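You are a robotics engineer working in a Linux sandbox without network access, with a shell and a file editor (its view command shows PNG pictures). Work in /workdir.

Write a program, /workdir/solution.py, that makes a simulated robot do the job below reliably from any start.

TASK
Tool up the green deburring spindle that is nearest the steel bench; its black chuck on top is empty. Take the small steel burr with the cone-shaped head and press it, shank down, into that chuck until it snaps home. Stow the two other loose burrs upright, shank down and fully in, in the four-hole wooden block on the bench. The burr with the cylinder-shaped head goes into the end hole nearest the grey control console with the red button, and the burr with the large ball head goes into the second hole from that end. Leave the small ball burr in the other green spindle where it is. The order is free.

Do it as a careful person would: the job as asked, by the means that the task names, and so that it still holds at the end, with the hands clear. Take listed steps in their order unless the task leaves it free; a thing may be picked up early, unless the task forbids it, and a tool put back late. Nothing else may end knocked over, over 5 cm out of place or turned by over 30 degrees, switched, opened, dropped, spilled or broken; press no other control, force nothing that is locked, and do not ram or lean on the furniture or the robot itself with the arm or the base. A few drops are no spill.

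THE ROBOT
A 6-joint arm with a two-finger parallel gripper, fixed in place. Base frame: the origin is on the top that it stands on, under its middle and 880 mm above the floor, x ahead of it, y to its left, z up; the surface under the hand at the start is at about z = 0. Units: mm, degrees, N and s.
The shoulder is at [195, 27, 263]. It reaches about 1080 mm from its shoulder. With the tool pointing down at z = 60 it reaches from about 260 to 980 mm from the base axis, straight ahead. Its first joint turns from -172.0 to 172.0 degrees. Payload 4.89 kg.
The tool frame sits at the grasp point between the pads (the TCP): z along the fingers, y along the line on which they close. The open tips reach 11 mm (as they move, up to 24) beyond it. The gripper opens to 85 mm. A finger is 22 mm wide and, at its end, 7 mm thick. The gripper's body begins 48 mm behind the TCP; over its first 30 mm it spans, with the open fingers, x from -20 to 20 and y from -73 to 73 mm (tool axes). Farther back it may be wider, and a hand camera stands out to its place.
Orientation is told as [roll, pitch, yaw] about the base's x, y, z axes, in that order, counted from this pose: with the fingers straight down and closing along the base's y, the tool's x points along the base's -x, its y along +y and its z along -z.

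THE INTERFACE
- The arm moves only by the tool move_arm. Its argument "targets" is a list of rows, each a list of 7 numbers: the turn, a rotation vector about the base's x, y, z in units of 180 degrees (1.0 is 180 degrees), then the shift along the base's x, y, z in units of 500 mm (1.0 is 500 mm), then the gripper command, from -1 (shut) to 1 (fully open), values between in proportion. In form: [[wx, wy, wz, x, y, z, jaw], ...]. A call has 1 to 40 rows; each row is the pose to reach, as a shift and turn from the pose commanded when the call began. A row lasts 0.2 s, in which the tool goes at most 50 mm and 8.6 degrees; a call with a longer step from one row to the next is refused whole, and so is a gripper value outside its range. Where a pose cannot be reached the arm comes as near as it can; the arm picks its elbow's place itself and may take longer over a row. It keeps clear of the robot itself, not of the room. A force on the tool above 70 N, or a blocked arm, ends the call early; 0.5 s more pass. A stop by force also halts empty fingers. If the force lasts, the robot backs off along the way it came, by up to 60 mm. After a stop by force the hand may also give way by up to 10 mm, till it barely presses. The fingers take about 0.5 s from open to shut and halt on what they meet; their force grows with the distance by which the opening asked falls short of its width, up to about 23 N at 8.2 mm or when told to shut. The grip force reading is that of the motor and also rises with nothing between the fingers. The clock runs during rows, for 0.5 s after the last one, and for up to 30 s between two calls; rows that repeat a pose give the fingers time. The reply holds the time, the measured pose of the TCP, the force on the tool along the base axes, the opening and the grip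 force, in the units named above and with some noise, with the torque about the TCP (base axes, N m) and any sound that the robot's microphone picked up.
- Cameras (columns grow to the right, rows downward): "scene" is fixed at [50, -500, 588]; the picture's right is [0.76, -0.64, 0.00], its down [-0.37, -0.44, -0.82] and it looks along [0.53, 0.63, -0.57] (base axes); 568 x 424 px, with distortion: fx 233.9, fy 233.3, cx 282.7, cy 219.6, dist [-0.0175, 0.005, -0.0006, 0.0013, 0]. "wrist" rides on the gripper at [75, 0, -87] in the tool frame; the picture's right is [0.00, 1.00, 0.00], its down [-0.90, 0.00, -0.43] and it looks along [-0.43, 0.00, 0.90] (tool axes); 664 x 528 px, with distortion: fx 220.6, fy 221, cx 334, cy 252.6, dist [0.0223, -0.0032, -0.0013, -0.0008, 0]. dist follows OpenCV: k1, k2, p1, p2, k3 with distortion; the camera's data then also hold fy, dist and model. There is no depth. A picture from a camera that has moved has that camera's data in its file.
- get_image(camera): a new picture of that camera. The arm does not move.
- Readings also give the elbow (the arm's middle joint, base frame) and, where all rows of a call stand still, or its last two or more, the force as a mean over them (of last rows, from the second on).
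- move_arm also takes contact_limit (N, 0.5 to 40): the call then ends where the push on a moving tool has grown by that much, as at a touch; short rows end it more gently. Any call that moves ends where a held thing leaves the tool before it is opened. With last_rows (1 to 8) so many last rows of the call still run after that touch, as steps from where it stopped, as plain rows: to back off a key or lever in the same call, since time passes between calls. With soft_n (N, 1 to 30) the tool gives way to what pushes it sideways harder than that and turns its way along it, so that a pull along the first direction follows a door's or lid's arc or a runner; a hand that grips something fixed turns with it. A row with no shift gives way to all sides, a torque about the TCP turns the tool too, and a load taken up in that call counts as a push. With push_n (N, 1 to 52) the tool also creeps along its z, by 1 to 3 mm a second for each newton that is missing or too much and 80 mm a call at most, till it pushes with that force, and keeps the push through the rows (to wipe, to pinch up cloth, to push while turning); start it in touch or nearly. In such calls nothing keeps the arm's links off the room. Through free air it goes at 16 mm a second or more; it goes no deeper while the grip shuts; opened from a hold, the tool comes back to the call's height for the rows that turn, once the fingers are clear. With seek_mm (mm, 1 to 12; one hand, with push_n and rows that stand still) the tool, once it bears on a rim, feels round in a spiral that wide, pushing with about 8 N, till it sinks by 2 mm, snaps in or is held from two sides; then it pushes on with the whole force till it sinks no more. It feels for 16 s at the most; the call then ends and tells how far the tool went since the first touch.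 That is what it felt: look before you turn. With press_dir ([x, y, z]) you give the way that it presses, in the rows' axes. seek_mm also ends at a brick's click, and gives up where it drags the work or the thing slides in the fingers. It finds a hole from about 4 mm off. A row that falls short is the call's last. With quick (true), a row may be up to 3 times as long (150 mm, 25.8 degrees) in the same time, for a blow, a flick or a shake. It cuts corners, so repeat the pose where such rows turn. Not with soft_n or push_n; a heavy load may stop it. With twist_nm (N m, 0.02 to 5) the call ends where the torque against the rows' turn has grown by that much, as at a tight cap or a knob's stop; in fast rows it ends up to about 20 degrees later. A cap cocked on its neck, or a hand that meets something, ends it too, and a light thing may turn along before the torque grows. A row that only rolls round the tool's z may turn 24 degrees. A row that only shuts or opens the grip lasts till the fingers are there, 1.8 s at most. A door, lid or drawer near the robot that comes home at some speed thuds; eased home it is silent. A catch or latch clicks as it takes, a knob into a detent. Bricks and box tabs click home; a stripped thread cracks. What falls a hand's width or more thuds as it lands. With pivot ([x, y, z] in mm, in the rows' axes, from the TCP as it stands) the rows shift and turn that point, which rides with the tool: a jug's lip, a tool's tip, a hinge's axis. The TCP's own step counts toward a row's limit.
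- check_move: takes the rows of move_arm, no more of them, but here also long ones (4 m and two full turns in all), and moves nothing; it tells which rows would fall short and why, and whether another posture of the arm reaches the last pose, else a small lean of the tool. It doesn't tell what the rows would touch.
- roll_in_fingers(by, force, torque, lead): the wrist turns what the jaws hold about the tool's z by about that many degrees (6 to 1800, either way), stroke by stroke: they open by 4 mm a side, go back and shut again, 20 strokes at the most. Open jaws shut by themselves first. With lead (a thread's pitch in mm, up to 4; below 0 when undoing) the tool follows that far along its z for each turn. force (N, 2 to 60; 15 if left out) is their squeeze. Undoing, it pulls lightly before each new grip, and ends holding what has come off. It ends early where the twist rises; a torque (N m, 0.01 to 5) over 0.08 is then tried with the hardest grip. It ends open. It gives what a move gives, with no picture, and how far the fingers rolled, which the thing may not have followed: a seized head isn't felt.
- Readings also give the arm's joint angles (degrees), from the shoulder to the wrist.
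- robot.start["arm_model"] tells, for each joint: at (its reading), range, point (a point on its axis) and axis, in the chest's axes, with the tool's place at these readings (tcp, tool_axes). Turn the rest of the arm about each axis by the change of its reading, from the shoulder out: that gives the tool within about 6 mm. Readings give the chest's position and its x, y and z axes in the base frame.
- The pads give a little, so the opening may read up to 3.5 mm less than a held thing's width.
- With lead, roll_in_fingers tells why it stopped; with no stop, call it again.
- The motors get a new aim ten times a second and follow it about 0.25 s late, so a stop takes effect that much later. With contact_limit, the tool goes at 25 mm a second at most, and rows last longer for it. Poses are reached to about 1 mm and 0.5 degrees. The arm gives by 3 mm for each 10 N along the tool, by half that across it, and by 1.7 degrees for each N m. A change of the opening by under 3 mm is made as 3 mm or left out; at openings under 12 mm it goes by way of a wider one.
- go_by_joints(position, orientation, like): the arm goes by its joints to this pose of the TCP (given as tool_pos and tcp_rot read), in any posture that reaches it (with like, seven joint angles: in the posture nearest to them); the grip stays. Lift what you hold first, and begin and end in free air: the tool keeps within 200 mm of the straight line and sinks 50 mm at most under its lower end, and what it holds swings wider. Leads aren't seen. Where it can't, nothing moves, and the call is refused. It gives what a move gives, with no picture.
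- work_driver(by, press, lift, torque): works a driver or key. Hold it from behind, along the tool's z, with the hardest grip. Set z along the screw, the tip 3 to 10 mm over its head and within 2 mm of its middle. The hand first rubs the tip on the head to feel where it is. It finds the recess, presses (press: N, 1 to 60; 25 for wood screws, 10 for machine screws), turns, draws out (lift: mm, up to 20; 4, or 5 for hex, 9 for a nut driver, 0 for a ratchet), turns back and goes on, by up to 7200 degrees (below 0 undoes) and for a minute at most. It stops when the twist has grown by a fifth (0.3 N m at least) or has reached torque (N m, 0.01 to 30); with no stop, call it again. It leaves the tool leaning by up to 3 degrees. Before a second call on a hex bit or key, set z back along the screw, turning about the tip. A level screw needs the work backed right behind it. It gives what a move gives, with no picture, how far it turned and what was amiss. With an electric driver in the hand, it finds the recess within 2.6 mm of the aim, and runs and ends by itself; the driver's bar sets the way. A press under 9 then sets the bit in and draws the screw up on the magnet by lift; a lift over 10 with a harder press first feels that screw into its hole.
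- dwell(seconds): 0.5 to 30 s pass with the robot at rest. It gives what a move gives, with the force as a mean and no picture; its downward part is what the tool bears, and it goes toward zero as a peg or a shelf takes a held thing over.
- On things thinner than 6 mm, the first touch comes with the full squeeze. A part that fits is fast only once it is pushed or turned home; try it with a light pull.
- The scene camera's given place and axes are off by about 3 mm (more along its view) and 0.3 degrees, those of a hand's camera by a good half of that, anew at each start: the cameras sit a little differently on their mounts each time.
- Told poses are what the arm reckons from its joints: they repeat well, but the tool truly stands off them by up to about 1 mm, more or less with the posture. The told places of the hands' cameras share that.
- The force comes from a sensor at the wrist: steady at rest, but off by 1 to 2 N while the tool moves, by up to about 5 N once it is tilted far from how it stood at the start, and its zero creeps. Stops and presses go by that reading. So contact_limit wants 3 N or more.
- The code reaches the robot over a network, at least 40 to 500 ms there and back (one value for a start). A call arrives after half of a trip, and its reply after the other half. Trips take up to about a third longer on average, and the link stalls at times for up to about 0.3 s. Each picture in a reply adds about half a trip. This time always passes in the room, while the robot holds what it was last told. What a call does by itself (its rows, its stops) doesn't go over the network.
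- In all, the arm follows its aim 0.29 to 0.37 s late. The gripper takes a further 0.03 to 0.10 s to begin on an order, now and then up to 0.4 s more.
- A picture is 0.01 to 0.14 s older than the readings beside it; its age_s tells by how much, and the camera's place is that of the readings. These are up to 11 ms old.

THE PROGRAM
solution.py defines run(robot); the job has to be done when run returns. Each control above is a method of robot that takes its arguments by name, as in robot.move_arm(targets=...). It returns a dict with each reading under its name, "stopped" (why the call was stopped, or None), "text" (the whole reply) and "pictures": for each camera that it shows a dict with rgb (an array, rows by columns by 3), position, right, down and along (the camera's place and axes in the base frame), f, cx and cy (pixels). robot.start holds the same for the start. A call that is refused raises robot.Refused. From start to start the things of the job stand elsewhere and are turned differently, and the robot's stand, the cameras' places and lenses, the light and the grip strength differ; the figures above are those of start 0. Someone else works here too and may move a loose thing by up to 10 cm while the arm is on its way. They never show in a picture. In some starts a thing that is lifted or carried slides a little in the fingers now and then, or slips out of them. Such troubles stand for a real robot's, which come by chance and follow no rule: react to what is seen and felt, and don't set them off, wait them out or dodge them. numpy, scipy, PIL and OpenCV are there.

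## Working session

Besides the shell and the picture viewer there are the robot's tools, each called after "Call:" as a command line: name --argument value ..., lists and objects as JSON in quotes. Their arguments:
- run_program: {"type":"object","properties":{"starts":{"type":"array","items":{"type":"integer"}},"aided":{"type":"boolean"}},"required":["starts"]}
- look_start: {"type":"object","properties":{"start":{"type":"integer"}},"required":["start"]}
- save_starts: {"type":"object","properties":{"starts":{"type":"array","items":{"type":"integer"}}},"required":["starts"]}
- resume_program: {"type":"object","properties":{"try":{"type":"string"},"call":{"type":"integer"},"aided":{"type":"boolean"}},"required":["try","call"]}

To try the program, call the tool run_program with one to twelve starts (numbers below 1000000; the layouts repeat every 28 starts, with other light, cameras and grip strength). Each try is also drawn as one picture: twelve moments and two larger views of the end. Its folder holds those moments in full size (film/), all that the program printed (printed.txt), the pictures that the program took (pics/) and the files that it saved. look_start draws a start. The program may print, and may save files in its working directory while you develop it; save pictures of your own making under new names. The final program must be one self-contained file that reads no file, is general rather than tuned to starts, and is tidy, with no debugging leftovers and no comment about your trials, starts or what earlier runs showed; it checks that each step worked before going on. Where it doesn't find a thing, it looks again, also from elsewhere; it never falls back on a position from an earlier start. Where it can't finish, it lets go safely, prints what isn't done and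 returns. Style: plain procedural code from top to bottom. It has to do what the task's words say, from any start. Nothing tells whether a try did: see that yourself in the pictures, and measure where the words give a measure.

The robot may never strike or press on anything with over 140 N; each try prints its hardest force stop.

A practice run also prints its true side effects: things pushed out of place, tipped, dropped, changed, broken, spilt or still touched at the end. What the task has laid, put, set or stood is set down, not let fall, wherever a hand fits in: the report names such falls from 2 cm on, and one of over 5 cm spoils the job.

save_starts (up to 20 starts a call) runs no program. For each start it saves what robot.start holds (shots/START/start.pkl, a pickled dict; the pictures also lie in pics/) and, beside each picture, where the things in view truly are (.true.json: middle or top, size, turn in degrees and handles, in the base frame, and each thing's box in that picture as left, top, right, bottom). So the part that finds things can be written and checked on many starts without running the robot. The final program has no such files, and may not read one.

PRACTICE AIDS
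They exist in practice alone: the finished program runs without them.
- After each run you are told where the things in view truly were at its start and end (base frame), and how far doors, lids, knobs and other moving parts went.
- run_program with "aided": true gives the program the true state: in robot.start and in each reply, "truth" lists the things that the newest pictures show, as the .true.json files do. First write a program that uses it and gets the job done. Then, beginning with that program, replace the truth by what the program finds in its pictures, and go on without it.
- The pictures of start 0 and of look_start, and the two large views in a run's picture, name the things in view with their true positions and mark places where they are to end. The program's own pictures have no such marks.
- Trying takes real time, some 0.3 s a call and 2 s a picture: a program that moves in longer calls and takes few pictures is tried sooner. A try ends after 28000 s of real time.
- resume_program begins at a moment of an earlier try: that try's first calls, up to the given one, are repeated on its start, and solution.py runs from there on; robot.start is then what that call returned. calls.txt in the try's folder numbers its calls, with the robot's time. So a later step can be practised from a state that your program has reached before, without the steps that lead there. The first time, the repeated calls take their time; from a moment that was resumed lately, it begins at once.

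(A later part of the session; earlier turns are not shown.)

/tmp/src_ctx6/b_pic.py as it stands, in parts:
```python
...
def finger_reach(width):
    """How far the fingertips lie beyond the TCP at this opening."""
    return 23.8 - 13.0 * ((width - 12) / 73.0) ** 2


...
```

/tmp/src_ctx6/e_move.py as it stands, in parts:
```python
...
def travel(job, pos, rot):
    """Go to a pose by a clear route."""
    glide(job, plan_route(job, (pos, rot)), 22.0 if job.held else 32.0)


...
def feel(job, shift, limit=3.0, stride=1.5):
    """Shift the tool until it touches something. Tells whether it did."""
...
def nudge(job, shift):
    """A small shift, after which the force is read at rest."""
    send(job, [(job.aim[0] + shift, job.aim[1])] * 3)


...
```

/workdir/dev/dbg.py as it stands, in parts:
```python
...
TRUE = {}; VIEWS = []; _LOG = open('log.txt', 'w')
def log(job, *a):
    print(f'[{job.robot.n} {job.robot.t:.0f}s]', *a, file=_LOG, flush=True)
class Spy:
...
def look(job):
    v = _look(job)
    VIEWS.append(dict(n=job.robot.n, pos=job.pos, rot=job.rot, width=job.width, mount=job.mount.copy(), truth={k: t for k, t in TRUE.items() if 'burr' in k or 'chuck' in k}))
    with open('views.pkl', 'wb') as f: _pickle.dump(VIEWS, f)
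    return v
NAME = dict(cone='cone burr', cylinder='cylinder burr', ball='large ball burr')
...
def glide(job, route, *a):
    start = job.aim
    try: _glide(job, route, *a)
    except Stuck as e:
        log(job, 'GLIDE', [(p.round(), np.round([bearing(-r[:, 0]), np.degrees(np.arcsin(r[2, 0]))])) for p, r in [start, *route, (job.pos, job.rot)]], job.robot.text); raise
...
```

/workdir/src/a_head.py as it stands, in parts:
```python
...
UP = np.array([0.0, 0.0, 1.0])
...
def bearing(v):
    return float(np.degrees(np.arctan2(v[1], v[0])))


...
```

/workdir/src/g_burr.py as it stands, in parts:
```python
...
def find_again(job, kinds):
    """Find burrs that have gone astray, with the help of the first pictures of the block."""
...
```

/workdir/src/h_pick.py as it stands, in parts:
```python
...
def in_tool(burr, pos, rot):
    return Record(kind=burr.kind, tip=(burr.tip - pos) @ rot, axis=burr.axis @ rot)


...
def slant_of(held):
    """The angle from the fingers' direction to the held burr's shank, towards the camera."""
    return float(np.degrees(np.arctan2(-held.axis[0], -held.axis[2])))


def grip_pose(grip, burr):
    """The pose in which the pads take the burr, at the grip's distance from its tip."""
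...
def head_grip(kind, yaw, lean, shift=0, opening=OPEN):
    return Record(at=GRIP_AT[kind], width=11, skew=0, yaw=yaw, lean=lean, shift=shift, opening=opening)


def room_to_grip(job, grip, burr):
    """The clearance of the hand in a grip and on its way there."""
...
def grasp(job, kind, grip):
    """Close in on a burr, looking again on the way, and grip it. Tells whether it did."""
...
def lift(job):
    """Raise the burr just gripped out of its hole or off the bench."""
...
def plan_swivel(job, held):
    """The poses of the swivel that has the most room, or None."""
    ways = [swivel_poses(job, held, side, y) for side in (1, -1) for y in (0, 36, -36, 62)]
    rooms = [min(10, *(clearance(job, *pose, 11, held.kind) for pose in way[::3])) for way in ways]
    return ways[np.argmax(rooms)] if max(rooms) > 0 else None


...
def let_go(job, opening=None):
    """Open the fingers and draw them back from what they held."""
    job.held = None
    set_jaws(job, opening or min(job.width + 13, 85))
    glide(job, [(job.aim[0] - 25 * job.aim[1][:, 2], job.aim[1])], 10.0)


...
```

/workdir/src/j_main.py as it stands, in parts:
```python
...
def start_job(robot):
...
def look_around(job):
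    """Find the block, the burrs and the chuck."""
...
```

```bash
cd /workdir; cat src/i_place.py src/j_main.py; cat dev/mk.sh dev/sum2.sh; cat dev/dbg.py
```

```text
# ---------------------------------------------------------------- setting a burr into a hole

def gauge(job, views, slips, floor=None):
    """See how the burr sits in the fingers, in pictures with several backgrounds.

    It may have shifted, swayed between the pads or swivelled on them. The fit that explains
    the most edges with the least change is taken. Tells whether that fit is a clear one.
    """
    for view in views:
        view.origin, view.axes = views[-1].origin, views[-1].axes
    kind, axis, across = job.held.kind, job.rot @ job.held.axis, job.rot[:, 1]
    frame = np.column_stack([unit(np.cross(across, axis)), across, axis])
    moved = free_pose(kind, held_tip(job), axis, frame)
    fits = []
    for (shift, slide), sway, swivel in product(*slips):
        start = np.array([shift, 0, slide, sway, swivel])
        fit = fit_burr(views, kind, free_pose(kind, *moved(start), frame), (0.7, 0.4, 0.2, 1.5, 4),
                       floor=floor)
        change = norm((start + fit.numbers) / (1, 0.4, 1.5, 5, 7))
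        fit.merit = (fit.support - 0.35) * fit.size / 60 - 0.2 * np.tanh(change ** 2 / 40)
        fits.append(fit)
    best = max(fits, key=lambda fit: fit.merit)
    if best.support > 0.45:
        job.held = in_tool(best, job.pos, job.rot)
    return best.support > 0.45


def hover(job, hole, rot, slips):
    """Hold the burr upright ever nearer the hole and gauge it there. Gives the hole's mouth."""
    views = []
    for step, berth in enumerate(hole.berths + hole.berths[-1:] * 2, 1):
        rot = turn_between(rot @ job.held.axis, UP) @ rot
        sight = rot @ (job.held.tip - CAMERA_IN_TOOL)
        beyond = max(berth - 14 * norm(sight[:2]) / abs(sight[2]), 0) * unit(sight * [1, 1, 0])
        places = [hole.mouth + 14 * UP + share * beyond - rot @ job.held.tip for share in (1, 0.5, 0)]
        places = [pos for pos in places if clearance(job, pos, rot, 11, carried=job.held) > 0]
        if not places:
            return None
        travel(job, places[0], rot)
        views.append(look(job))
        if step >= len(hole.berths):
            if not gauge(job, views[-3:], slips if step == len(hole.berths) else SMALL_SLIPS):
                return None
            if angle_between(job.rot @ job.held.axis, UP) < 1.2:
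                break
    seen = find_hole(views[-1], hole.mouth, 2, hole.radius)
    return hole.mouth if seen is None else seen


def depth_in(job, mouth):
    return mouth[2] - held_tip(job)[2]


def touch_rim(job, hole):
    """Touch the rim with the tip, which tells how far from the camera the tip is."""
    rot, sight = job.aim[1], job.held.tip - CAMERA_IN_TOOL
    spot = hole.mouth + hole.rim * unit(rot[:, 1] * [1, 1, 0])
    glide(job, [(spot + 10 * UP - rot @ job.held.tip, rot)], 10.0)
    if not feel(job, -21 * UP, 2.5, 1.0):
        return False
    job.held.tip = job.held.tip + sight * depth_in(job, spot) / (rot @ sight)[2]
    glide(job, [(job.aim[0] + 10 * UP, rot)], 10.0)
    return True


def lower_straight(job, mouth):
    rot = job.aim[1]
    land(job, mouth + 3 * UP - rot @ job.held.tip, rot, job.held.tip)
    feel(job, -7.5 * UP, 2.5, 0.7)


def tilted(job, rot, tip, side, tilt=TILT):
    """The pose with the held burr's tip at this place and its head tilted to a side."""
    rot = turn(tilt * np.cross(UP, side)) @ rot
    return tip - rot @ job.held.tip, rot


def tilting_sides(job, rot, mouth):
    """The sides, in the plane of the pads, to which there is room to tilt the burr at a mouth."""
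    ahead = np.cross(rot[:, 1], UP)
    return [side for side in (-unit(ahead), unit(ahead))
            if clearance(job, *tilted(job, rot, mouth - 2 * UP, side), 11) > 1]


def tilt_in(job, mouth, side):
    """Dip the edge of the tilted tip into the mouth, slide it to the far wall and stand it up."""
    rot = job.aim[1]
    glide(job, [(job.aim[0] + 4 * UP, rot)], 10.0)
    land(job, *tilted(job, rot, mouth - 1.8 * side + 2 * UP, side), job.held.tip, 0.35)
    zero = force_at_rest(job)[2]
    settle(job, zero + 0.9)
    for _ in range(12):
        if (held_tip(job) - mouth) @ side > 0.8:
            break
        # The tip only slides while it barely presses.
        push = job.force[2] - zero
        nudge(job, 0.45 * side + (0.25 if push > 1.5 else -0.1 if push < 0.3 else 0) * UP)
    settle(job, zero + 2.2)
    tip = job.aim[0] + job.aim[1] @ job.held.tip
    back = (mouth + 0.4 * side - tip) * [1, 1, 0]
    poses = [tilted(job, rot, tip + min(2 * share, 1) * back - share * (0.6 + 1.5 * share) * UP,
                    side, TILT * (1 - share)) for share in np.linspace(0, 1, 12)]
    send(job, poses + poses[-1:] * 3)


def sink(job, hole, mouth):
    """Lower a shank that has entered to the bottom; where it jams, it is set upright anew."""
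    for attempt in range(5):
        before = depth_in(job, mouth)
        feel(job, -(hole.depth + 3 - before) * UP, 3.0 if before < 2 else 5.0, 1.0)
        depth = depth_in(job, mouth)
        if not 0.7 < depth < hole.depth - 1.5 or (attempt > 1 and depth < 2):
            return
        if gauge(job, [look(job)], SMALL_SLIPS, mouth[2] + 1):
            rot = turn_between(job.rot @ job.held.axis, UP) @ job.rot
            goal = mouth - (depth_in(job, mouth) + 0.4) * UP - rot @ job.held.tip, rot
            if pose_distance(goal, job.aim) < 45:
                send(job, [between(job, job.aim, goal, share) for share in (*np.arange(1, 7) / 6, 1)],
                     contact_limit=10)


def stands_in(job, hole, mouth):
    """Whether a picture shows the held burr's shank in the hole."""
    burr = refit([look(job)], in_hole(job.held.kind, mouth, depth_in(job, mouth)))
    return burr.support > 0.45 and norm((burr.tip + hole.depth * burr.axis - mouth)[:2]) < 2.5


def choose_attitude(job, hole, tried):
    """The roomiest attitude, not tried yet, in which the held burr stands upright at the hole."""
    choices = []
    for rot in upright_attitudes(job.held, job.rot):
        yaw, room = bearing(rot[:, 1]) - 90, room_at_hole(job, job.held, rot, hole)
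        if room > 0:
            merit = min(room, 8) + 1.5 * len(tilting_sides(job, rot, hole.mouth))
            merit -= 0.03 * abs(wrap(yaw - hole.yaw))
            choices.append((merit - sum(abs(wrap(yaw - other)) < 20 for other in tried), yaw, rot))
    if not choices:
        raise Stuck(f"no room to set the {job.held.kind} burr in as it is held")
    _, yaw, rot = max(choices, key=lambda choice: choice[0])
    tried.append(yaw)
    return rot


def insert(job, hole):
    """Bring the held burr's shank into the hole, as far as it goes under a light push."""
    tried = []
    for attempt in range(8):
        if abs(job.width - 2 * HEAD_RADIUS[job.held.kind]) > 1.8:
            raise Stuck(f"the {job.held.kind} burr is not held by its head")
        if not suits(job, job.held, hole) and attempt % 2 == 0:
            straighten(job)
        if (hover(job, hole, choose_attitude(job, hole, tried), LARGE_SLIPS) is None
                or room_at_hole(job, job.held, job.aim[1], hole) < -1):
            continue
        mouth = hover(job, hole, job.aim[1], SMALL_SLIPS) if touch_rim(job, hole) else None
        if mouth is not None:
            lower_straight(job, mouth)
            sides = tilting_sides(job, job.aim[1], mouth)
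            if abs(depth_in(job, mouth)) < 2 and sides:
                # Tilting swivels the burr a little, so the sides take turns.
                tilt_in(job, mouth, sides[attempt % len(sides)])
            sink(job, hole, mouth)
            if depth_in(job, mouth) > 8 and stands_in(job, hole, mouth):
                return in_hole(job.held.kind, mouth, min(depth_in(job, mouth), hole.depth))
        glide(job, [(job.aim[0] + (depth_in(job, hole.mouth) + 14) * UP, job.aim[1])], 8.0)
    raise Stuck(f"the {job.held.kind} burr did not go into its hole")


def press(job, kind, hole, most):
    """Push a burr down with the end of one finger, until it snaps or the push is the most."""
    top = job.burrs[kind].tip + LENGTH[kind] * UP
    point = np.array([0, 3.5, finger_reach(0)])
    rot = max((attitude(hole.yaw + swing, lean) for lean in (0, -7, 7, 14)
               for swing in (0, 30, -30, 60, -60, 90, -90, 135, -135, 180)),
              key=lambda rot: min(clearance(job, top - rot @ point, rot, 0, ignore=kind), 5))
    set_jaws(job, min(job.opening, OPEN))
    travel(job, top + 16 * UP - rot @ point, rot)
    set_jaws(job, 0)
    land(job, top + 6 * UP - rot @ point, rot, point, 0.6)
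    zero = force_at_rest(job)[2]
    feel(job, -(hole.depth + 6) * UP, 3.0, 1.0)
    for _ in range(25):
        if job.force[2] - zero > most or job.snapped and kind == "cone":
            break
        nudge(job, -UP)
    glide(job, [(np.r_[job.aim[0][:2], top[2] + point[2] + 25], rot)], 10.0)


# ---------------------------------------------------------------- the job

def block_hole(job, index):
    return Record(mouth=hole_mouth(job, index), depth=HOLE_DEPTH, radius=HOLE_RADIUS, rim=9,
                  berths=(48, 30, 12), yaw=bearing(job.frame[:, 0]))


def goal_hole(job, kind):
    return job.chuck if kind == "cone" else block_hole(job, GOAL_HOLE[kind])


def stands_at(burr, hole):
    return not is_lying(burr) and norm((burr.tip - hole.mouth)[:2]) < 5


def is_free(job, hole):
    return hole is not None and not any(stands_at(burr, hole) for burr in job.burrs.values())


def spare_holes(job):
    return [hole for index in (3, 2) for hole in [block_hole(job, index)] if is_free(job, hole)]


def plan_move(job, kind):
    """How to take a burr and where to: its own hole or, while that is taken, a spare one."""
    burr, goal = job.burrs[kind], goal_hole(job, kind)
    holes = [goal] * is_free(job, goal) + spare_holes(job) * (hole_of(job, burr) in (0, 1))
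    grip = holes and plan_grip(job, burr, holes[0], job.tried[kind])
    return Record(kind=kind, grip=grip, hole=holes[0]) if grip else None


def take(job, kind, grip):
    """Grip a burr and lift it. Where that fails, the burr has to be found anew."""
    job.at_work = [kind]
    job.tried[kind].append(grip)
    if not grasp(job, kind, grip):
        job.last_seen = head_of(job.burrs.pop(kind))
        raise Lost(f"the {kind} burr was not where it had been seen")
    job.tried[kind].clear()
    lift(job)


def move_next(job, kinds):
    """Move the burr that has the best grip; one that lies awkwardly is first got into the open."""
    job.at_work = kinds
    moves = filter(None, (plan_move(job, kind) for kind in kinds))
    move = max(moves, key=lambda move: move.grip.merit + 3 * (move.kind == "ball"), default=None)
    if move:
        take(job, move.kind, move.grip)
        return set_into(job, move.hole)
    for kind in kinds:
        pinch = is_lying(job.burrs[kind]) and plan_pinch(job, job.burrs[kind], job.tried[kind])
        if pinch:
            job.patience[kind] -= 1
            take(job, kind, pinch)
            return lay_down(job, [turn([0, 0, swing]) @ job.rot for swing in range(0, 360, 30)])
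    for kind in kinds:
        poses = is_lying(job.burrs[kind]) and plan_shove(job, job.burrs[kind])
        if poses:
            job.patience[kind] -= 2
            return shove(job, kind, *poses)
    raise Stuck(f"no grip with room for the {' or the '.join(kinds)} burr")


def set_into(job, hole):
    burr = insert(job, hole)
    job.burrs[burr.kind] = burr
    let_go(job)


def put_aside(job):
    """Free the hand: the held burr goes into a spare hole or else onto the open bench."""
    for hole in spare_holes(job)[:1]:
        try:
            return set_into(job, hole)
        except Stuck:
            if not job.held:
                raise
    lay_down(job, upright_attitudes(job.held, job.rot)[::4] + [job.rot])


def holds_fast(job):
    """Try the burr in the chuck with a light pull."""
    burr = job.burrs["cone"]
    grip = plan_grip(job, burr, job.chuck)
    if grip is None or not grasp(job, "cone", grip):
        return False
    start, zero = job.aim[0], force_at_rest(job)[2]
    for _ in range(6):
        if zero - job.force[2] < 3:
            nudge(job, 0.6 * UP)
    fast = zero - job.force[2] >= 3
    nudge(job, start - job.aim[0])
    job.burrs["cone"] = burr
    let_go(job)
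    return fast


def inspect(job, kind):
    """See that this very burr stands in its hole. Gives how far it stands out too high, or None."""
    hole = goal_hole(job, kind)
    views = look_at(job, hole.mouth + 15 * UP)
    fit = name_in_hole(views, hole.mouth, hole.depth - np.array([0, 4, 8]))
    if fit.support < 0.4 or fit.kind != kind and fit.lead > 0.04:
        job.last_seen = head_of(job.burrs.pop(kind))
        return None
    if fit.kind != kind:
        fit = refit(views, job.burrs[kind])
    job.burrs[kind] = fit
    return fit.tip[2] - (hole.mouth[2] - hole.depth)


def drive_home(job, kind):
    """Finish a burr that stands in its own hole. Tells whether it is home."""
    hole = goal_hole(job, kind)
    if kind == "cone":
        for most in (32, 45):
            press(job, kind, hole, most)
            if job.snapped or holds_fast(job):
                return inspect(job, kind) is not None
        return False
    high = inspect(job, kind)
    if high is not None and high > 1.5:
        press(job, kind, hole, 8)
        high = inspect(job, kind)
    return high is not None and high < 2


def next_step(job, todo):
    """Do the next thing that is needed: put a burr aside, or finish, find or move one."""
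    if job.held:
        job.at_work = [job.held.kind]
        return put_aside(job)
    for kind in todo:
        if kind in job.burrs and stands_at(job.burrs[kind], goal_hole(job, kind)):
            job.at_work = [kind]
            if not drive_home(job, kind):
                raise Stuck(f"the {kind} burr is not seen to be home")
            return job.done.add(kind)
    job.at_work = [kind for kind in todo if kind not in job.burrs]
    if job.at_work:
        find_again(job, job.at_work)
    known = [kind for kind in todo if kind in job.burrs]
    if not known:
        raise Stuck(f"the {' and the '.join(todo)} burr could not be found")
    return move_next(job, known)


def start_job(robot):
    job = Record(robot=robot, hands={}, furniture={}, burrs={}, held=None, spindle=None, chuck=None,
                 mount=np.zeros(6), opening=85.0, snapped=False, done=set(), at_work=[],
                 tried={kind: [] for kind in SHAPES}, patience=dict.fromkeys(SHAPES, 15))
    job.arm = measure_arm(robot.start["arm_model"], np.array(robot.start["chest position"], float))
    take_readings(job, robot.start)
    job.aim = job.pos, job.rot
    return job


def look_around(job):
    """Find the block, the burrs and the chuck."""
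    pictures = job.robot.start["pictures"]
    survey_cell(job, [make_view(pictures["scene"]),
                      make_view(pictures["wrist"], job.pos, job.rot, job.width)])
    job.survey, job.last_seen = locate_holes(job), job.origin
    find_burrs(job, list(SHAPES), job.survey)
    for view in job.survey:
        view.rgb = cv2.inpaint(view.rgb, known_burrs(job, view), 3, cv2.INPAINT_TELEA)
    try:
        job.chuck = Record(mouth=locate_chuck(job), depth=CHUCK_DEPTH, radius=BORE_RADIUS, rim=3,
                           berths=(38, 27, 17), yaw=chuck_yaw(job))
    except Stuck as trouble:
        print(trouble)


def work(job):
    """Take steps until each burr is home or has given too much trouble."""
    for _ in range(60):
        todo = [kind for kind in SHAPES
                if kind not in job.done and job.patience[kind] > 0 and goal_hole(job, kind)]
        if not todo:
            return
        try:
            next_step(job, todo)
        except Stuck as trouble:
            print(trouble)
            for kind in job.at_work:
                job.patience[kind] -= 1 if isinstance(trouble, Lost) else 4


def withdraw(job):
    """Leave the empty hand open and well above the bench."""
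    if job.held:
        with suppress(Lost):
            put_aside(job)
    if job.furniture:
        look_from(job, from_cell(job, [-110, 50, 330]), bearing(job.frame[:, 0]))


def run(robot):
    job = start_job(robot)
    for steps in ((look_around, work), (withdraw,)):
        try:
            for step in steps:
                step(job)
        except (Stuck, robot.Refused) as trouble:
            print(trouble)
    for kind in SHAPES:
        if kind not in job.done:
            print(f"Not done: the {kind} burr is not home.")
cd /workdir; cat src/*.py dev/dbg.py "$@" > solution.py; python3 -m py_compile solution.py
n=${1:-$(ls /workdir/runs | tail -1 | cut -d_ -f1)}
for d in /workdir/runs/${n}_*; do echo "== ${d##*/} $(grep -c lower_straight $d/log.txt)low $(grep -c tilt_in $d/log.txt)tilt $(grep -c straighten $d/log.txt)str"; grep -E "REFOUND|RAISED|pinch|laid|shove|DONE|False|None$|!! [^N]|aside|holds_fast|inspect.* (None|[1-9])" $d/log.txt | grep -v -E "GLIDE|\] move|left the tool" | sed -E "s/ +/ /g; s/^\[([0-9]+) [0-9]+s\]/\1/; s/\[ /[/g; s/ \]/]/g; s/array//g; s/np.float64//g; s/\.,//g; s/\.\]/]/g; s/[()]//g; s/ ,/,/g; s/ burr slipped out of the fingers/ SLIP/; s/RAISED the//" | cut -c1-110 | tr '\n' ';'; echo; done

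# ---- development only
import time as _time, pickle as _pickle
np.set_printoptions(precision=2, suppress=True, linewidth=200)
TRUE = {}; VIEWS = []; _LOG = open('log.txt', 'w')
def log(job, *a):
    print(f'[{job.robot.n} {job.robot.t:.0f}s]', *a, file=_LOG, flush=True)
class Spy:
    def __init__(self, robot):
        self.robot, self.start, self.Refused = robot, robot.start, robot.Refused
        self.n = 0; self.t = 0
        self.note(robot.start)
    def note(self, r):
        for t in r.get('truth', []) or []:
            TRUE[t['name']] = t
        self.t = r.get('time', self.t)
    def __getattr__(self, name):
        f = getattr(self.robot, name)
        def call(**kw):
            r = f(**kw); self.n += 1; self.note(r); self.text = [l for l in r['text'].split('\n') if not l.startswith(('time', 'tool_pos', 'wrist_', 'gripper_', 'chest'))]
            odd = [l for l in r['text'].split('\n') if l.startswith('heard')]
            if odd or r.get('stopped') and ('contact_limit' not in kw or 'as much as was asked' not in r['stopped']):
                print(f'[{self.n}] !!', r['stopped'], odd, r['wrist_force'], r['tool_pos'], r['gripper_width'], file=_LOG, flush=True)
            return r
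        return call
_look = look
def look(job):
    v = _look(job)
    VIEWS.append(dict(n=job.robot.n, pos=job.pos, rot=job.rot, width=job.width, mount=job.mount.copy(), truth={k: t for k, t in TRUE.items() if 'burr' in k or 'chuck' in k}))
    with open('views.pkl', 'wb') as f: _pickle.dump(VIEWS, f)
    return v
NAME = dict(cone='cone burr', cylinder='cylinder burr', ball='large ball burr')
def _wrap(name, after):
    f = globals()[name]
    def g(job, *a, **k):
        try: r = f(job, *a, **k)
        except Stuck as e:
            log(job, name, 'RAISED', e); raise
        after(job, r, *a, **k); return r
    globals()[name] = g
def _g(job, r, *a):
    h = job.held; t = TRUE.get(NAME[h.kind])
    c = job.pos + job.rot @ (h.tip + LENGTH[h.kind] / 2 * h.axis)
    log(job, '  gauge', r, 'tip', h.tip.round(1), 'ax', np.degrees(h.axis[:2]).round(), f'tilt {angle_between(job.rot @ h.axis, UP):.1f}', 'w', job.width, *(('err', (c - t['centre']).round(1), t['tilt']) if t else ()))
_wrap('gauge', _g)
for _n in ('lower_straight', 'tilt_in'):
    _wrap(_n, lambda job, r, mouth, *a, _n=_n: log(job, '  ' + _n, (held_tip(job) - mouth).round(1)))
_wrap('sink', lambda job, r, hole, mouth: log(job, '  sink', (held_tip(job) - mouth).round(1)))
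_wrap('stands_in', lambda job, r, *a: log(job, '  stands_in', r))
_wrap('plan_move', lambda job, r, k: log(job, 'move', k, r and (np.array([r.grip.yaw, r.grip.lean, r.grip.shift, r.grip.opening, r.grip.merit]).round(1), to_cell(job, r.hole.mouth).round())))
_wrap('straighten', lambda job, r: log(job, ' straighten', job.held.axis, to_cell(job, held_tip(job)).round(), job.width))
_wrap('grasp', lambda job, r, *a, **k: log(job, ' grasp', a[0], r, job.width, *((round(head_of(job.held)[2], 1), round(job.force[2], 1)) if r and a[0] == 'cylinder' else ())))
_wrap('hover', lambda job, r, hole, rot, s: log(job, '  hover', None if r is None else r - hole.mouth, f'yaw {bearing(job.rot[:,1]) - 90 - bearing(job.frame[:,0]):.0f}'))
_wrap('sightings', lambda job, r, *a: log(job, '  sight', [f'{f.kind[:3]} {to_cell(job, head_of(f)).round()} {f.support:.2f} {f.lead:.2f} {f.scale:.1f}' for f in r]))
_wrap('press', lambda job, r, *a: log(job, ' press', a[0], job.snapped))
_wrap('holds_fast', lambda job, r, *a: log(job, ' holds_fast', r))
_wrap("inspect", lambda job, r, kind: log(job, " inspect", kind, r and round(r, 1)))
_wrap('plan_pinch', lambda job, r, b, *a: log(job, ' pinch', to_cell(job, head_of(b)).round(), round(bearing(b.axis @ job.frame)), r and (r.at, r.skew, r.lean, r.shift, r.opening, round(r.merit, 1))))
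_wrap('lay_down', lambda job, r, k: log(job, ' laid', to_cell(job, job.last_seen).round()))
_wrap('put_aside', lambda job, r: log(job, ' put aside'))
_wrap('insert', lambda job, r, *a: None)
_wrap('touch_rim', lambda job, r, *a: log(job, '  touch', r, job.held.tip.round(1)))
_glide = glide
def glide(job, route, *a):
    start = job.aim
    try: _glide(job, route, *a)
    except Stuck as e:
        log(job, 'GLIDE', [(p.round(), np.round([bearing(-r[:, 0]), np.degrees(np.arcsin(r[2, 0]))])) for p, r in [start, *route, (job.pos, job.rot)]], job.robot.text); raise
def save_job(job):
    with open('job.pkl', 'wb') as f: _pickle.dump({k: v for k, v in vars(job).items() if k not in ('robot', 'hands', 'survey')} | {'hands': {}}, f)
_wrap('look_around', lambda job, r: (save_job(job), log(job, 'chuck', job.chuck and job.chuck.mouth)))
_wrap('work', lambda job, r: log(job, 'DONE', job.done))
_run = run
def run(robot):
    _run(Spy(robot))
def _fa(job, r, kinds):
    for kind in kinds:
        b = job.burrs.get(kind); t = TRUE.get(NAME[kind])
        log(job, 'REFOUND', kind, b and (round(b.support, 2), to_cell(job, head_of(b)).round(), round(bearing(b.axis @ job.frame))), 'true', t and (to_cell(job, np.array(t['centre'])).round(), t.get('tilt')))
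_wrap('find_again', _fa)
_wrap('shove', lambda job, r, k, a, b: log(job, ' shove', to_cell(job, a[0]).round(), to_cell(job, job.pos).round()))
_wrap('touch_down', lambda job, r, *a: r or log(job, ' touch_down False'))
```

```bash
cd /workdir; ls runs | tail -12; sh dev/sum2.sh 044 | cut -c1-1800; grep -v -E "sight|gauge|hover" runs/044_*8/log.txt | cut -c1-220 | head -90
```

```text
042_start5
043_start13
043_start2
043_start8
044_start10
044_start12
044_start13
044_start14
044_start2
044_start5
044_start7
044_start8
== 044_start10 5low 2tilt 1str
298 DONE {'cone', 'cylinder', 'ball'};
== 044_start12 4low 2tilt 1str
226 DONE {'cylinder', 'ball', 'cone'};
== 044_start13 4low 2tilt 1str
222 DONE {'cylinder', 'ball', 'cone'};
== 044_start14 4low 3tilt 3str
44 hover  ball SLIP;44 insert  ball SLIP;56 REFOUND ball 0.83, [20 -18 33], -178 true [29 -18 20], 36;79 REFOUND cone 0.77, [-13 55 55], 173 true [-9 54 46], 25;151 insert RAISED no room to set the cone burr in as it is held;153 straighten  cone SLIP;153 insert  cone SLIP;153 put_aside  cone SLIP;165 REFOUND cone 0.91, [56 101 5], 121 true [60 93 5], 86;395 DONE {'ball', 'cone', 'cylinder'};
== 044_start2 3low 1tilt 1str
83 REFOUND cone 0.77, [-1 52 42], -119 true [-1 52 33], 6;211 DONE {'cone', 'cylinder', 'ball'};
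== 044_start5 3low 2tilt 2str
160 straighten  cylinder SLIP;160 insert  cylinder SLIP;173 REFOUND cylinder 0.92, [-70 23 5], -178 true [-53 24 4], 87;252 DONE {'cone', 'ball', 'cylinder'};
== 044_start7 3low 1tilt 1str
210 DONE {'cylinder', 'cone', 'ball'};
== 044_start8 3low 1tilt 6str
176 REFOUND cylinder 0.9, [-101 15 3], 179 true [-85 16 4], 87;191 straighten  cylinder SLIP;191 insert  cylinder SLIP;203 REFOUND cylinder 0.87, [-93 11 4], -179 true [-78 12 4], 87;226 gauge False tip [4.5 -0.1 59.8] ax [-18. 0] tilt 0.3 w 9.6 err [3.6 -4. 9.7] 10;233 straighten  cylinder SLIP;233 insert  cylinder SLIP;246 REFOUND cylinder 0.86, [98 -2 4], 20 true [83 -8 4], 87;262 straighten  cylinder SLIP;262 insert  cylinder SLIP;275 REFOUND cylinder 0.88, [-96 32 5], -178 true [-80 33 4], 87;290 straighten  cylinder SLIP;290 insert  cylinder SLIP;302 REFOUND cylinder 0.89, [-87 11 5], -175 true [-72 13 4], 87;351 DONE {'ball', 'cylinder', 'cone'};
[36 105s] chuck [334.09 271.62 281.6 ]
[36 105s] move cone (array([-105.4,   15. ,    0. ,   24. ,    7.7]), array([159., 270., 282.]))
[36 105s] move cylinder (array([-135.,   15.,    0.,   24.,    0.]), array([  0., -54.,  28.]))
[36 105s] move ball (array([-135.4,   15. ,    0. ,   24. ,    9.8]), array([  0., -18.,  28.]))
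[46 126s]  grasp ball True 11.2
[57 161s]   touch True [ 8.2  0.1 50.5]
[65 171s]   lower_straight [ 0.2  0.2 -4.2]
[66 176s]   sink [  0.2   0.1 -20.3]
[67 176s]   stands_in True
[74 189s]  inspect ball 0.2
[74 189s] move cone (array([-67. ,  15. ,   0. ,  24. ,   7.4]), array([159., 270., 282.]))
[74 189s] move cylinder (array([ 45. , -15. ,   0. ,  24. ,  -0.4]), array([  0., -54.,  28.]))
[85 207s]  grasp cone True 10.9
[97 234s]   touch True [ 8.1 -0.7 48. ]
[105 244s]   lower_straight [ 0.2 -0.2  0. ]
[125 274s]   tilt_in [ 0.2 -0.  -4.3]
[126 278s]   sink [  0.6   0.1 -16.9]
[127 278s]   stands_in True
[142] !! None ['heard: snap'] [-1.0, -0.1, 15.2] [331.5, 272.9, 337.6] 0.0
[143 305s]  press cone True
[148 314s]  inspect cone -0.4
[148 314s] move cylinder (array([-135. ,   15. ,    0. ,   24. ,   -0.5]), array([  0., -54.,  28.]))
[162 342s]  grasp cylinder True 9.9 21.8 0.0
[163] !! stopped in row 7: the held thing left the tool; the commanded pose is now the measured one [] [-0.8, -0.9, -0.2] [333.4, -91.0, 46.3] 0.0
[163 344s] GLIDE [(array([333., -92.,  27.]), array([-135.,  -15.])), (array([333., -92.,  47.]), array([-135.,  -15.])), (array([333., -91.,  46.]), array([-135.,  -15.]))] ['tcp_rot: [0.0, -14.9, -134.8]', 'joint angle
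[176 386s] REFOUND cylinder (0.9, array([-101.,   15.,    3.]), 179) true (array([-85.,  16.,   4.]), 87)
[176 386s] move cylinder (array([ 44. , -15. ,   0. ,  24. ,   0.2]), array([  0., -54.,  28.]))
[189 408s]  grasp cylinder True 9.9 22.3 0.9
[191] !! stopped in row 11: the held thing left the tool; the commanded pose is now the measured one [] [-1.1, -1.3, 0.2] [372.4, -69.6, 62.7] 0.0
[191 413s] GLIDE [(array([331., -93.,  47.]), array([44., 15.])), (array([382., -64.,  65.]), array([45., 57.])), (array([372., -70.,  63.]), array([45., 49.]))] ['tcp_rot: [-0.3, 49.4, 45.0]', 'joint angles: [-9.6, 27.5
[191 413s] straighten RAISED the cylinder burr slipped out of the fingers
[191 413s] insert RAISED the cylinder burr slipped out of the fingers
[203 447s] REFOUND cylinder (0.87, array([-93.,  11.,   4.]), -179) true (array([-78.,  12.,   4.]), 87)
[203 447s] move cylinder (array([ 45.8, -15. ,   0. ,  24. ,   0.2]), array([  0., -54.,  28.]))
[216 470s]  grasp cylinder True 9.9 21.8 -0.1
[220 484s]  straighten [-0.31  0.   -0.95] [-33.   0.  11.] 9.6
[233] !! stopped in row 21: the held thing left the tool; the commanded pose is now the measured one [] [-0.8, -1.3, 0.3] [467.0, 9.5, 127.9] 0.0
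[233 518s] GLIDE [(array([442., -60., 100.]), array([-43., -18.])), (array([475.,  30., 137.]), array([-135.,  -18.])), (array([462.,  16.,  80.]), array([-135.,  -18.])), (array([467.,  10., 128.]), array([-112.,  -15.]
[233 518s] straighten RAISED the cylinder burr slipped out of the fingers
[233 518s] insert RAISED the cylinder burr slipped out of the fingers
[246 559s] REFOUND cylinder (0.86, array([98., -2.,  4.]), 20) true (array([83., -8.,  4.]), 87)
[246 559s] move cylinder (array([65.1,  0. ,  0. , 24. ,  3.8]), array([  0., -54.,  28.]))
[259 583s]  grasp cylinder True 9.9 20.7 0.4
[262] !! stopped in row 27: the held thing left the tool; the commanded pose is now the measured one [] [-0.4, -2.0, 0.4] [356.5, -38.8, 91.1] 0.0
[262 600s] GLIDE [(array([485.,  36.,  45.]), array([66.,  0.])), (array([387.,  -8., 103.]), array([-135.,  -45.])), (array([357., -38., 100.]), array([-135.,  -45.])), (array([357., -38.,  60.]), array([-135.,  -45.]))
[262 600s] straighten RAISED the cylinder burr slipped out of the fingers
[262 600s] insert RAISED the cylinder burr slipped out of the fingers
[275 643s] REFOUND cylinder (0.88, array([-96.,  32.,   5.]), -178) true (array([-80.,  33.,   4.]), 87)
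[275 643s] move cylinder (array([ 47.7, -15. ,   0. ,  24. ,   0.2]), array([  0., -54.,  28.]))
[288 666s]  grasp cylinder True 9.9 21.1 0.1
[290] !! stopped in row 9: the held thing left the tool; the commanded pose is now the measured one [] [-1.1, -1.7, 0.1] [365.1, -68.1, 58.4] 0.0
[290 670s] GLIDE [(array([323., -78.,  47.]), array([48., 15.])), (array([381., -65.,  64.]), array([45., 56.])), (array([365., -68.,  58.]), array([46., 44.]))] ['tcp_rot: [0.7, 44.3, 46.4]', 'joint angles: [-11.2, 25.4
[290 670s] straighten RAISED the cylinder burr slipped out of the fingers
[290 670s] insert RAISED the cylinder burr slipped out of the fingers
[302 704s] REFOUND cylinder (0.89, array([-87.,  11.,   5.]), -175) true (array([-72.,  13.,   4.]), 87)
[302 704s] move cylinder (array([50.2,  0. ,  0. , 24. ,  2.9]), array([  0., -54.,  28.]))
[315 726s]  grasp cylinder True 9.9 21.0 4.9
[320 751s]  straighten [-0.31 -0.   -0.95] [33.  0. 11.] 9.6
[331 777s]   touch True [ 8.9  0.2 54.9]
[342 791s]   lower_straight [-0.  -0.3 -4.6]
[343 795s]   sink [ -0.2   0.  -19. ]
[344 795s]   stands_in True
[351 808s]  inspect cylinder -0.4
[351 808s] DONE {'ball', 'cylinder', 'cone'}
```

```bash
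cd /workdir; cat dev/stress.py; grep -E "gauge|hover" runs/044_start8/log.txt | cut -c1-140 | tail -12; grep -h -E "grasp cylinder" runs/04[0-4]_*/log.txt | awk '{print $5,$6,$7,$8}' | sort | uniq -c | head -40
```

```text
class Got(Exception): pass
def set_into(job, hole): raise Got()
def told(job, kind):
    t = TRUE.get(NAME[kind])
    return t and (to_cell(job, np.array(t['centre'])).round(), t.get('tilt'))
def drop_pose(job, rng, wide):
    for _ in range(300):
        tip = from_cell(job, [rng.uniform(-wide, wide), rng.uniform(-65, 85), rng.choice([42, 42, 42, 55, 80])])
        rot = turn([0, 0, rng.uniform(0, 360)]) @ job.rot
        if rng.random() < .7 and not is_lying(Record(axis=-job.held.axis)): rot = turn_between(rot @ job.held.axis, UP) @ rot
        pos = tip - rot @ job.held.tip
        if clearance(job, pos, rot, 24, carried=job.held) > 3: return pos, rot
def seek(job, kinds):
    for k in kinds: TRUE.pop(NAME[k], None)
    n = job.robot.n; find_again(job, kinds)
    for kind in kinds:
        b = job.burrs.get(kind); t = TRUE.get(NAME[kind])
        e = b and t and round(norm(b.tip + LENGTH[kind] / 2 * b.axis - t['centre']))
        log(job, 'FOUND', kind, b and (round(b.support, 2), 'err', e, 'az', round(bearing(b.axis @ job.frame))), 'true', told(job, kind), 'calls', job.robot.n - n)
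def run(robot):
    robot = Spy(robot); job = start_job(robot); look_around(job)
    rng = np.random.default_rng(int(abs(job.origin[0] * 100)) % 9973 + SEED)
    alive = ['ball', 'cylinder', 'cone']; drops = 0
    while alive and drops < DROPS:
        kind = alive[0]; job.patience[kind] = 8; got = False
        for step in range(8):
            if job.patience[kind] <= 0: break
            try:
                if kind not in job.burrs:
                    seek(job, [k for k in alive if k not in job.burrs])
                    if kind not in job.burrs: break
                job.chuck, keep = block_hole(job, 3), job.chuck
                job.chuck = block_hole(job, 2) if not is_free(job, job.chuck) else job.chuck
                try: move_next(job, [kind])
                finally: job.chuck = keep
            except Got: got = True; break
            except Stuck as e:
                log(job, 'stuck', e); job.patience[kind] -= 1 if isinstance(e, Lost) else 4
                if job.held: got = True; break
        if not got:
            log(job, 'GIVEUP', kind, told(job, kind)); alive.pop(0); continue
        try:
            travel(job, *drop_pose(job, rng, 45))
            job.last_seen = held_tip(job) * [1, 1, 0]; job.held = None
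            set_jaws(job, 24)
        except Lost: log(job, 'DROP (slip)')
        seek(job, [kind])
        if kind not in job.burrs: alive.pop(0); continue
        drops += 1; alive.append(alive.pop(0))
    log(job, 'END', drops)
DROPS = 12; SEED = 0
[103 239s]   gauge True tip [ 8.2 -0.7 47.9] ax [-15.   2.] tilt 0.2 w 10.9 err [ 0.2 -0.7  0.2] 0
[103 239s]   hover [0.24 0.11 0.  ] yaw -136
[226 495s]   gauge False tip [ 4.5 -0.1 59.8] ax [-18.   0.] tilt 0.3 w 9.6 err [ 3.6 -4.   9.7] 10
[226 495s]   hover None yaw -88
[232 506s]   gauge True tip [-14.5  -1.4  69.5] ax [18.  2.] tilt 37.0 w 9.6 err [ 7.9 -8.3  2.1] 10
[232 506s]   hover None yaw -88
[326 762s]   gauge True tip [ 8.   0.3 57.1] ax [-15.  -0.] tilt 2.3 w 9.6 err [ 1.7 -1.3 -1.6] 2
[328 770s]   gauge True tip [ 7.9  0.2 57.2] ax [-16.   0.] tilt 0.1 w 9.6 err [ 1.6 -1.3 -2. ] 0
[328 770s]   hover [-0.24 -0.35  0.  ] yaw -92
[337 782s]   gauge True tip [10.   0.3 54.9] ax [-14.  -0.] tilt 1.8 w 9.6 err [-0.6  0.7  1.3] 0
[339 784s]   gauge True tip [10.2  0.6 54.9] ax [-13.  -0.] tilt 0.5 w 9.6 err [-0.1  1.1  1. ] 1
[339 784s]   hover [-0.2 -0.3  0. ] yaw -92
      4 False 12.7  
      1 False 24.1  
      7 False 24.4  
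      1 False 45.3  
      1 True 10.0 18.5 -0.2
      1 True 10.0 19.3 1.2
      1 True 10.0 19.6 0.7
      1 True 10.0 19.7 0.5
      1 True 10.0 19.9 7.2
      1 True 10.0 20.3 1.1
      1 True 10.0 20.3 1.4
      1 True 10.0 20.4 0.3
      1 True 10.0 20.4 1.2
      1 True 10.0 21.2 7.6
      1 True 10.1 20.7 0.6
      1 True 9.9 19.7 0.7
      1 True 9.9 19.9 3.1
      1 True 9.9 20.0 -0.9
      1 True 9.9 20.3 0.1
      1 True 9.9 20.3 1.8
      1 True 9.9 20.4 0.1
      1 True 9.9 20.4 0.6
      1 True 9.9 20.6 -0.7
      1 True 9.9 20.7 0.4
      1 True 9.9 20.8 -0.8
      1 True 9.9 21.0 4.9
      1 True 9.9 21.1 -0.3
      1 True 9.9 21.1 0.1
      1 True 9.9 21.2 1.7
      1 True 9.9 21.3 0.5
      1 True 9.9 21.4 0.0
      1 True 9.9 21.8 -0.1
      1 True 9.9 21.8 0.0
      1 True 9.9 22.3 0.9
```

```bash
cd /workdir; cat > dev/hold.py <<'EOF'
def where(job, tag):
    look(job); t = TRUE[NAME['cylinder']]
    log(job, 'W', tag, ((np.array(t['centre']) - job.pos) @ job.rot).round(1), t.get('tilt'), job.width, 'z', job.pos[2])
BACK = [0.2]
def touch_down(job, grip, burr):
    pos, rot = grip_pose(grip, burr)
    glide(job, [(pos - 22 * rot[:, 2], rot)], 10.0)
    feel(job, pos + 3 * UP - job.aim[0], 5.0, 3.0)
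    feel(job, -6 * UP, stride=1.0)
    log(job, 'touched', job.pos[2], job.force, 'planned', pos[2].round(1))
    nudge(job, (finger_reach(grip.width) - finger_reach(grip.opening) + BACK[0]) * UP)
    log(job, 'backed', job.pos[2], job.force)
    return True
def run(robot):
    robot = Spy(robot); job = start_job(robot); look_around(job)
    for lean, back in ((15, .2), (0, .2), (15, -.8), (0, -.8), (-15, .2), (-15, -.8)):
        BACK[0] = back
        try:
            if 'cylinder' not in job.burrs: find_again(job, ['cylinder'])
            burr = job.burrs['cylinder']
            grips = [head_grip('cylinder', bearing(burr.axis) + s, lean) for s in (0, 180)]
            rooms = [room_to_grip(job, g, burr) for g in grips]
            grip = grips[int(np.argmax(rooms))]
            log(job, 'TRY', lean, back, np.round(rooms, 1), 'slant', round(slant_of(in_tool(burr, *grip_pose(grip, burr)))))
            if not grasp(job, 'cylinder', grip):
                job.burrs.pop('cylinder'); continue
            home = job.aim
            where(job, 'gripped'); lift(job); where(job, 'lifted')
            for _ in range(2):
                robot.dwell(seconds=5); where(job, 'dwelt')
            up = job.aim
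            travel(job, *plan_swivel(job, job.held)[0]); where(job, 'turned')
            robot.dwell(seconds=5); where(job, 'dwelt')
            travel(job, home[0] + 20 * UP, home[1]); where(job, 'back')
            feel(job, -22 * UP, stride=1.0)
            job.burrs['cylinder'] = burr
            let_go(job)
        except Stuck as e:
            log(job, 'stuck', e); job.burrs.pop('cylinder', None)
EOF
sh dev/mk.sh dev/hold.py
```

```text
(no output)
```

Call:
run_program --starts '[8,7]' --aided true

```text
start 8: the program crashed; ended at 325 s after 126 calls; force stops 0; side effects: burr drum is still touched; picture: runs/045_start8/film.png
truly, at the start (base frame, mm): near spindle chuck middle [334.0, 271.0, 273.0], turned to 0.0 degrees (shut 0.0, open 360.0); cylinder burr middle [346.0, -78.0, 4.0], turned -45.0 degrees; fourth burr hole top [452.0, -70.0, 8.0], turned -45.0 degrees; large ball burr middle [200.0, -283.0, 23.0], turned 139.0 degrees; third burr hole top [426.0, -44.0, 8.0], turned -45.0 degrees; near spindle switch middle [484.0, -174.0, 110.0], turned to 0.0 degrees (shut 0.0, open 80.0); far spindle switch middle [537.0, -227.0, 110.0], turned to 0.0 degrees (shut 0.0, open 80.0); console emergency stop button middle [743.0, -318.0, 250.0], slid to 0.0 (shut 0.0, open 6.0); near brush switch middle [590.0, -280.0, 110.0], turned to 0.0 degrees (shut 0.0, open 80.0)
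truly, at the end (base frame, mm): cylinder burr middle [406.0, 31.0, 37.0], turned 127.0 degrees; fourth burr hole top [452.0, -70.0, 8.0], turned -45.0 degrees; large ball burr middle [200.0, -283.0, 23.0], turned 139.0 degrees; third burr hole top [426.0, -44.0, 8.0], turned -45.0 degrees; cone burr middle [375.0, 7.0, 33.0], turned -45.0 degrees; near spindle switch middle [484.0, -174.0, 110.0], turned to 0.0 degrees (shut 0.0, open 80.0); far spindle switch middle [537.0, -227.0, 110.0], turned to 0.0 degrees (shut 0.0, open 80.0); near brush switch middle [590.0, -280.0, 110.0], turned to 0.0 degrees (shut 0.0, open 80.0); far brush switch middle [643.0, -333.0, 110.0], turned to 0.0 degrees (shut 0.0, open 80.0)
truly, parts that move: near spindle chuck turns from 0 (shut) to 360 (open) degrees: 0 at the start, 0 to 0 on the way, 0 at the end; near spindle switch turns from 0 (shut) to 80 (open) degrees: 0 at the start, 0 to 0 on the way, 0 at the end; far spindle switch turns from 0 (shut) to 80 (open) degrees: 0 at the start, 0 to 0 on the way, 0 at the end; console emergency stop button slides from 0 (shut) to 6 (open) mm: 0 at the start, 0 to 0 on the way, 0 at the end; near brush switch turns from 0 (shut) to 80 (open) degrees: 0 at the start, 0 to 0 on the way, 0 at the end; near spindle nose turns from -4 (shut) to 4 (open) degrees: 0 at the start, 0 to 0 on the way, 0 at the end; far brush switch turns from 0 (shut) to 80 (open) degrees: 0 at the start, 0 to 0 on the way, 0 at the end; reset button slides from 0 (shut) to 4 (open) mm: -0 at the start, -0 to -0 on the way, -0 at the end
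Traceback (most recent call last):
  File "solution.py", line 2034, in run
    travel(job, *plan_swivel(job, job.held)[0]); where(job, 'turned')
                 ~~~~~~~~~~~~~~~~~~~~~~~~~~^^^
TypeError: 'NoneType' object is not subscriptable

start 7: the program ran to its end; ended at 540 s after 224 calls; force stops 1, the hardest at 70 N; side effects: none; picture: runs/045_start7/film.png
truly, at the start (base frame, mm): near spindle chuck middle [95.0, 378.0, 273.0], turned to 0.0 degrees (shut 0.0, open 360.0); cylinder burr middle [350.0, 139.0, 4.0], turned 0.0 degrees; fourth burr hole top [419.0, 220.0, 8.0], turned 0.0 degrees; large ball burr middle [439.0, -139.0, 23.0], turned 58.0 degrees; third burr hole top [383.0, 220.0, 8.0], turned 0.0 degrees; console emergency stop button middle [800.0, 250.0, 250.0], slid to 0.0 (shut 0.0, open 6.0); near spindle switch middle [515.0, 169.0, 110.0], turned to 0.0 degrees (shut 0.0, open 80.0); far spindle switch middle [590.0, 169.0, 110.0], turned to 0.0 degrees (shut 0.0, open 80.0); near brush switch middle [665.0, 169.0, 110.0], turned to 0.0 degrees (shut 0.0, open 80.0)
truly, at the end (base frame, mm): near spindle chuck middle [95.0, 378.0, 273.0], turned to 0.0 degrees (shut 0.0, open 360.0); cylinder burr middle [375.0, 150.0, 4.0], turned -170.0 degrees; fourth burr hole top [419.0, 220.0, 8.0], turned 0.0 degrees; large ball burr middle [439.0, -139.0, 23.0], turned 58.0 degrees; third burr hole top [383.0, 220.0, 8.0], turned 0.0 degrees; cone burr middle [311.0, 220.0, 33.0], turned 0.0 degrees; near spindle switch middle [515.0, 169.0, 110.0], turned to 0.0 degrees (shut 0.0, open 80.0); far spindle switch middle [590.0, 169.0, 110.0], turned to 0.0 degrees (shut 0.0, open 80.0); near brush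 switch middle [665.0, 169.0, 110.0], turned to 0.0 degrees (shut 0.0, open 80.0); green parts tray middle [675.0, -10.0, 20.0], turned -1.0 degrees; near spindle nose middle [95.0, 378.0, 204.0], turned to 0.0 degrees (shut -4.0, open 4.0); far brush switch middle [740.0, 169.0, 110.0], turned to 0.0 degrees (shut 0.0, open 80.0); finished casting middle [770.0, 40.0, 27.0], turned -2.0 degrees; far spindle air hose middle [154.0, 523.0, -93.0]; float air hose middle [151.0, 525.0, -102.0]
truly, parts that move: near spindle chuck turns from 0 (shut) to 360 (open) degrees: 0 at the start, 0 to 0 on the way, 0 at the end; console emergency stop button slides from 0 (shut) to 6 (open) mm: 0 at the start, 0 to 0 on the way, 0 at the end; near spindle switch turns from 0 (shut) to 80 (open) degrees: 0 at the start, 0 to 0 on the way, 0 at the end; far spindle switch turns from 0 (shut) to 80 (open) degrees: 0 at the start, 0 to 0 on the way, 0 at the end; near brush switch turns from 0 (shut) to 80 (open) degrees: 0 at the start, 0 to 0 on the way, 0 at the end; near spindle nose turns from -4 (shut) to 4 (open) degrees: 0 at the start, 0 to 0 on the way, 0 at the end; far brush switch turns from 0 (shut) to 80 (open) degrees: 0 at the start, 0 to 0 on the way, 0 at the end; reset button slides from 0 (shut) to 4 (open) mm: -0 at the start, -0 to -0 on the way, -0 at the end
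```

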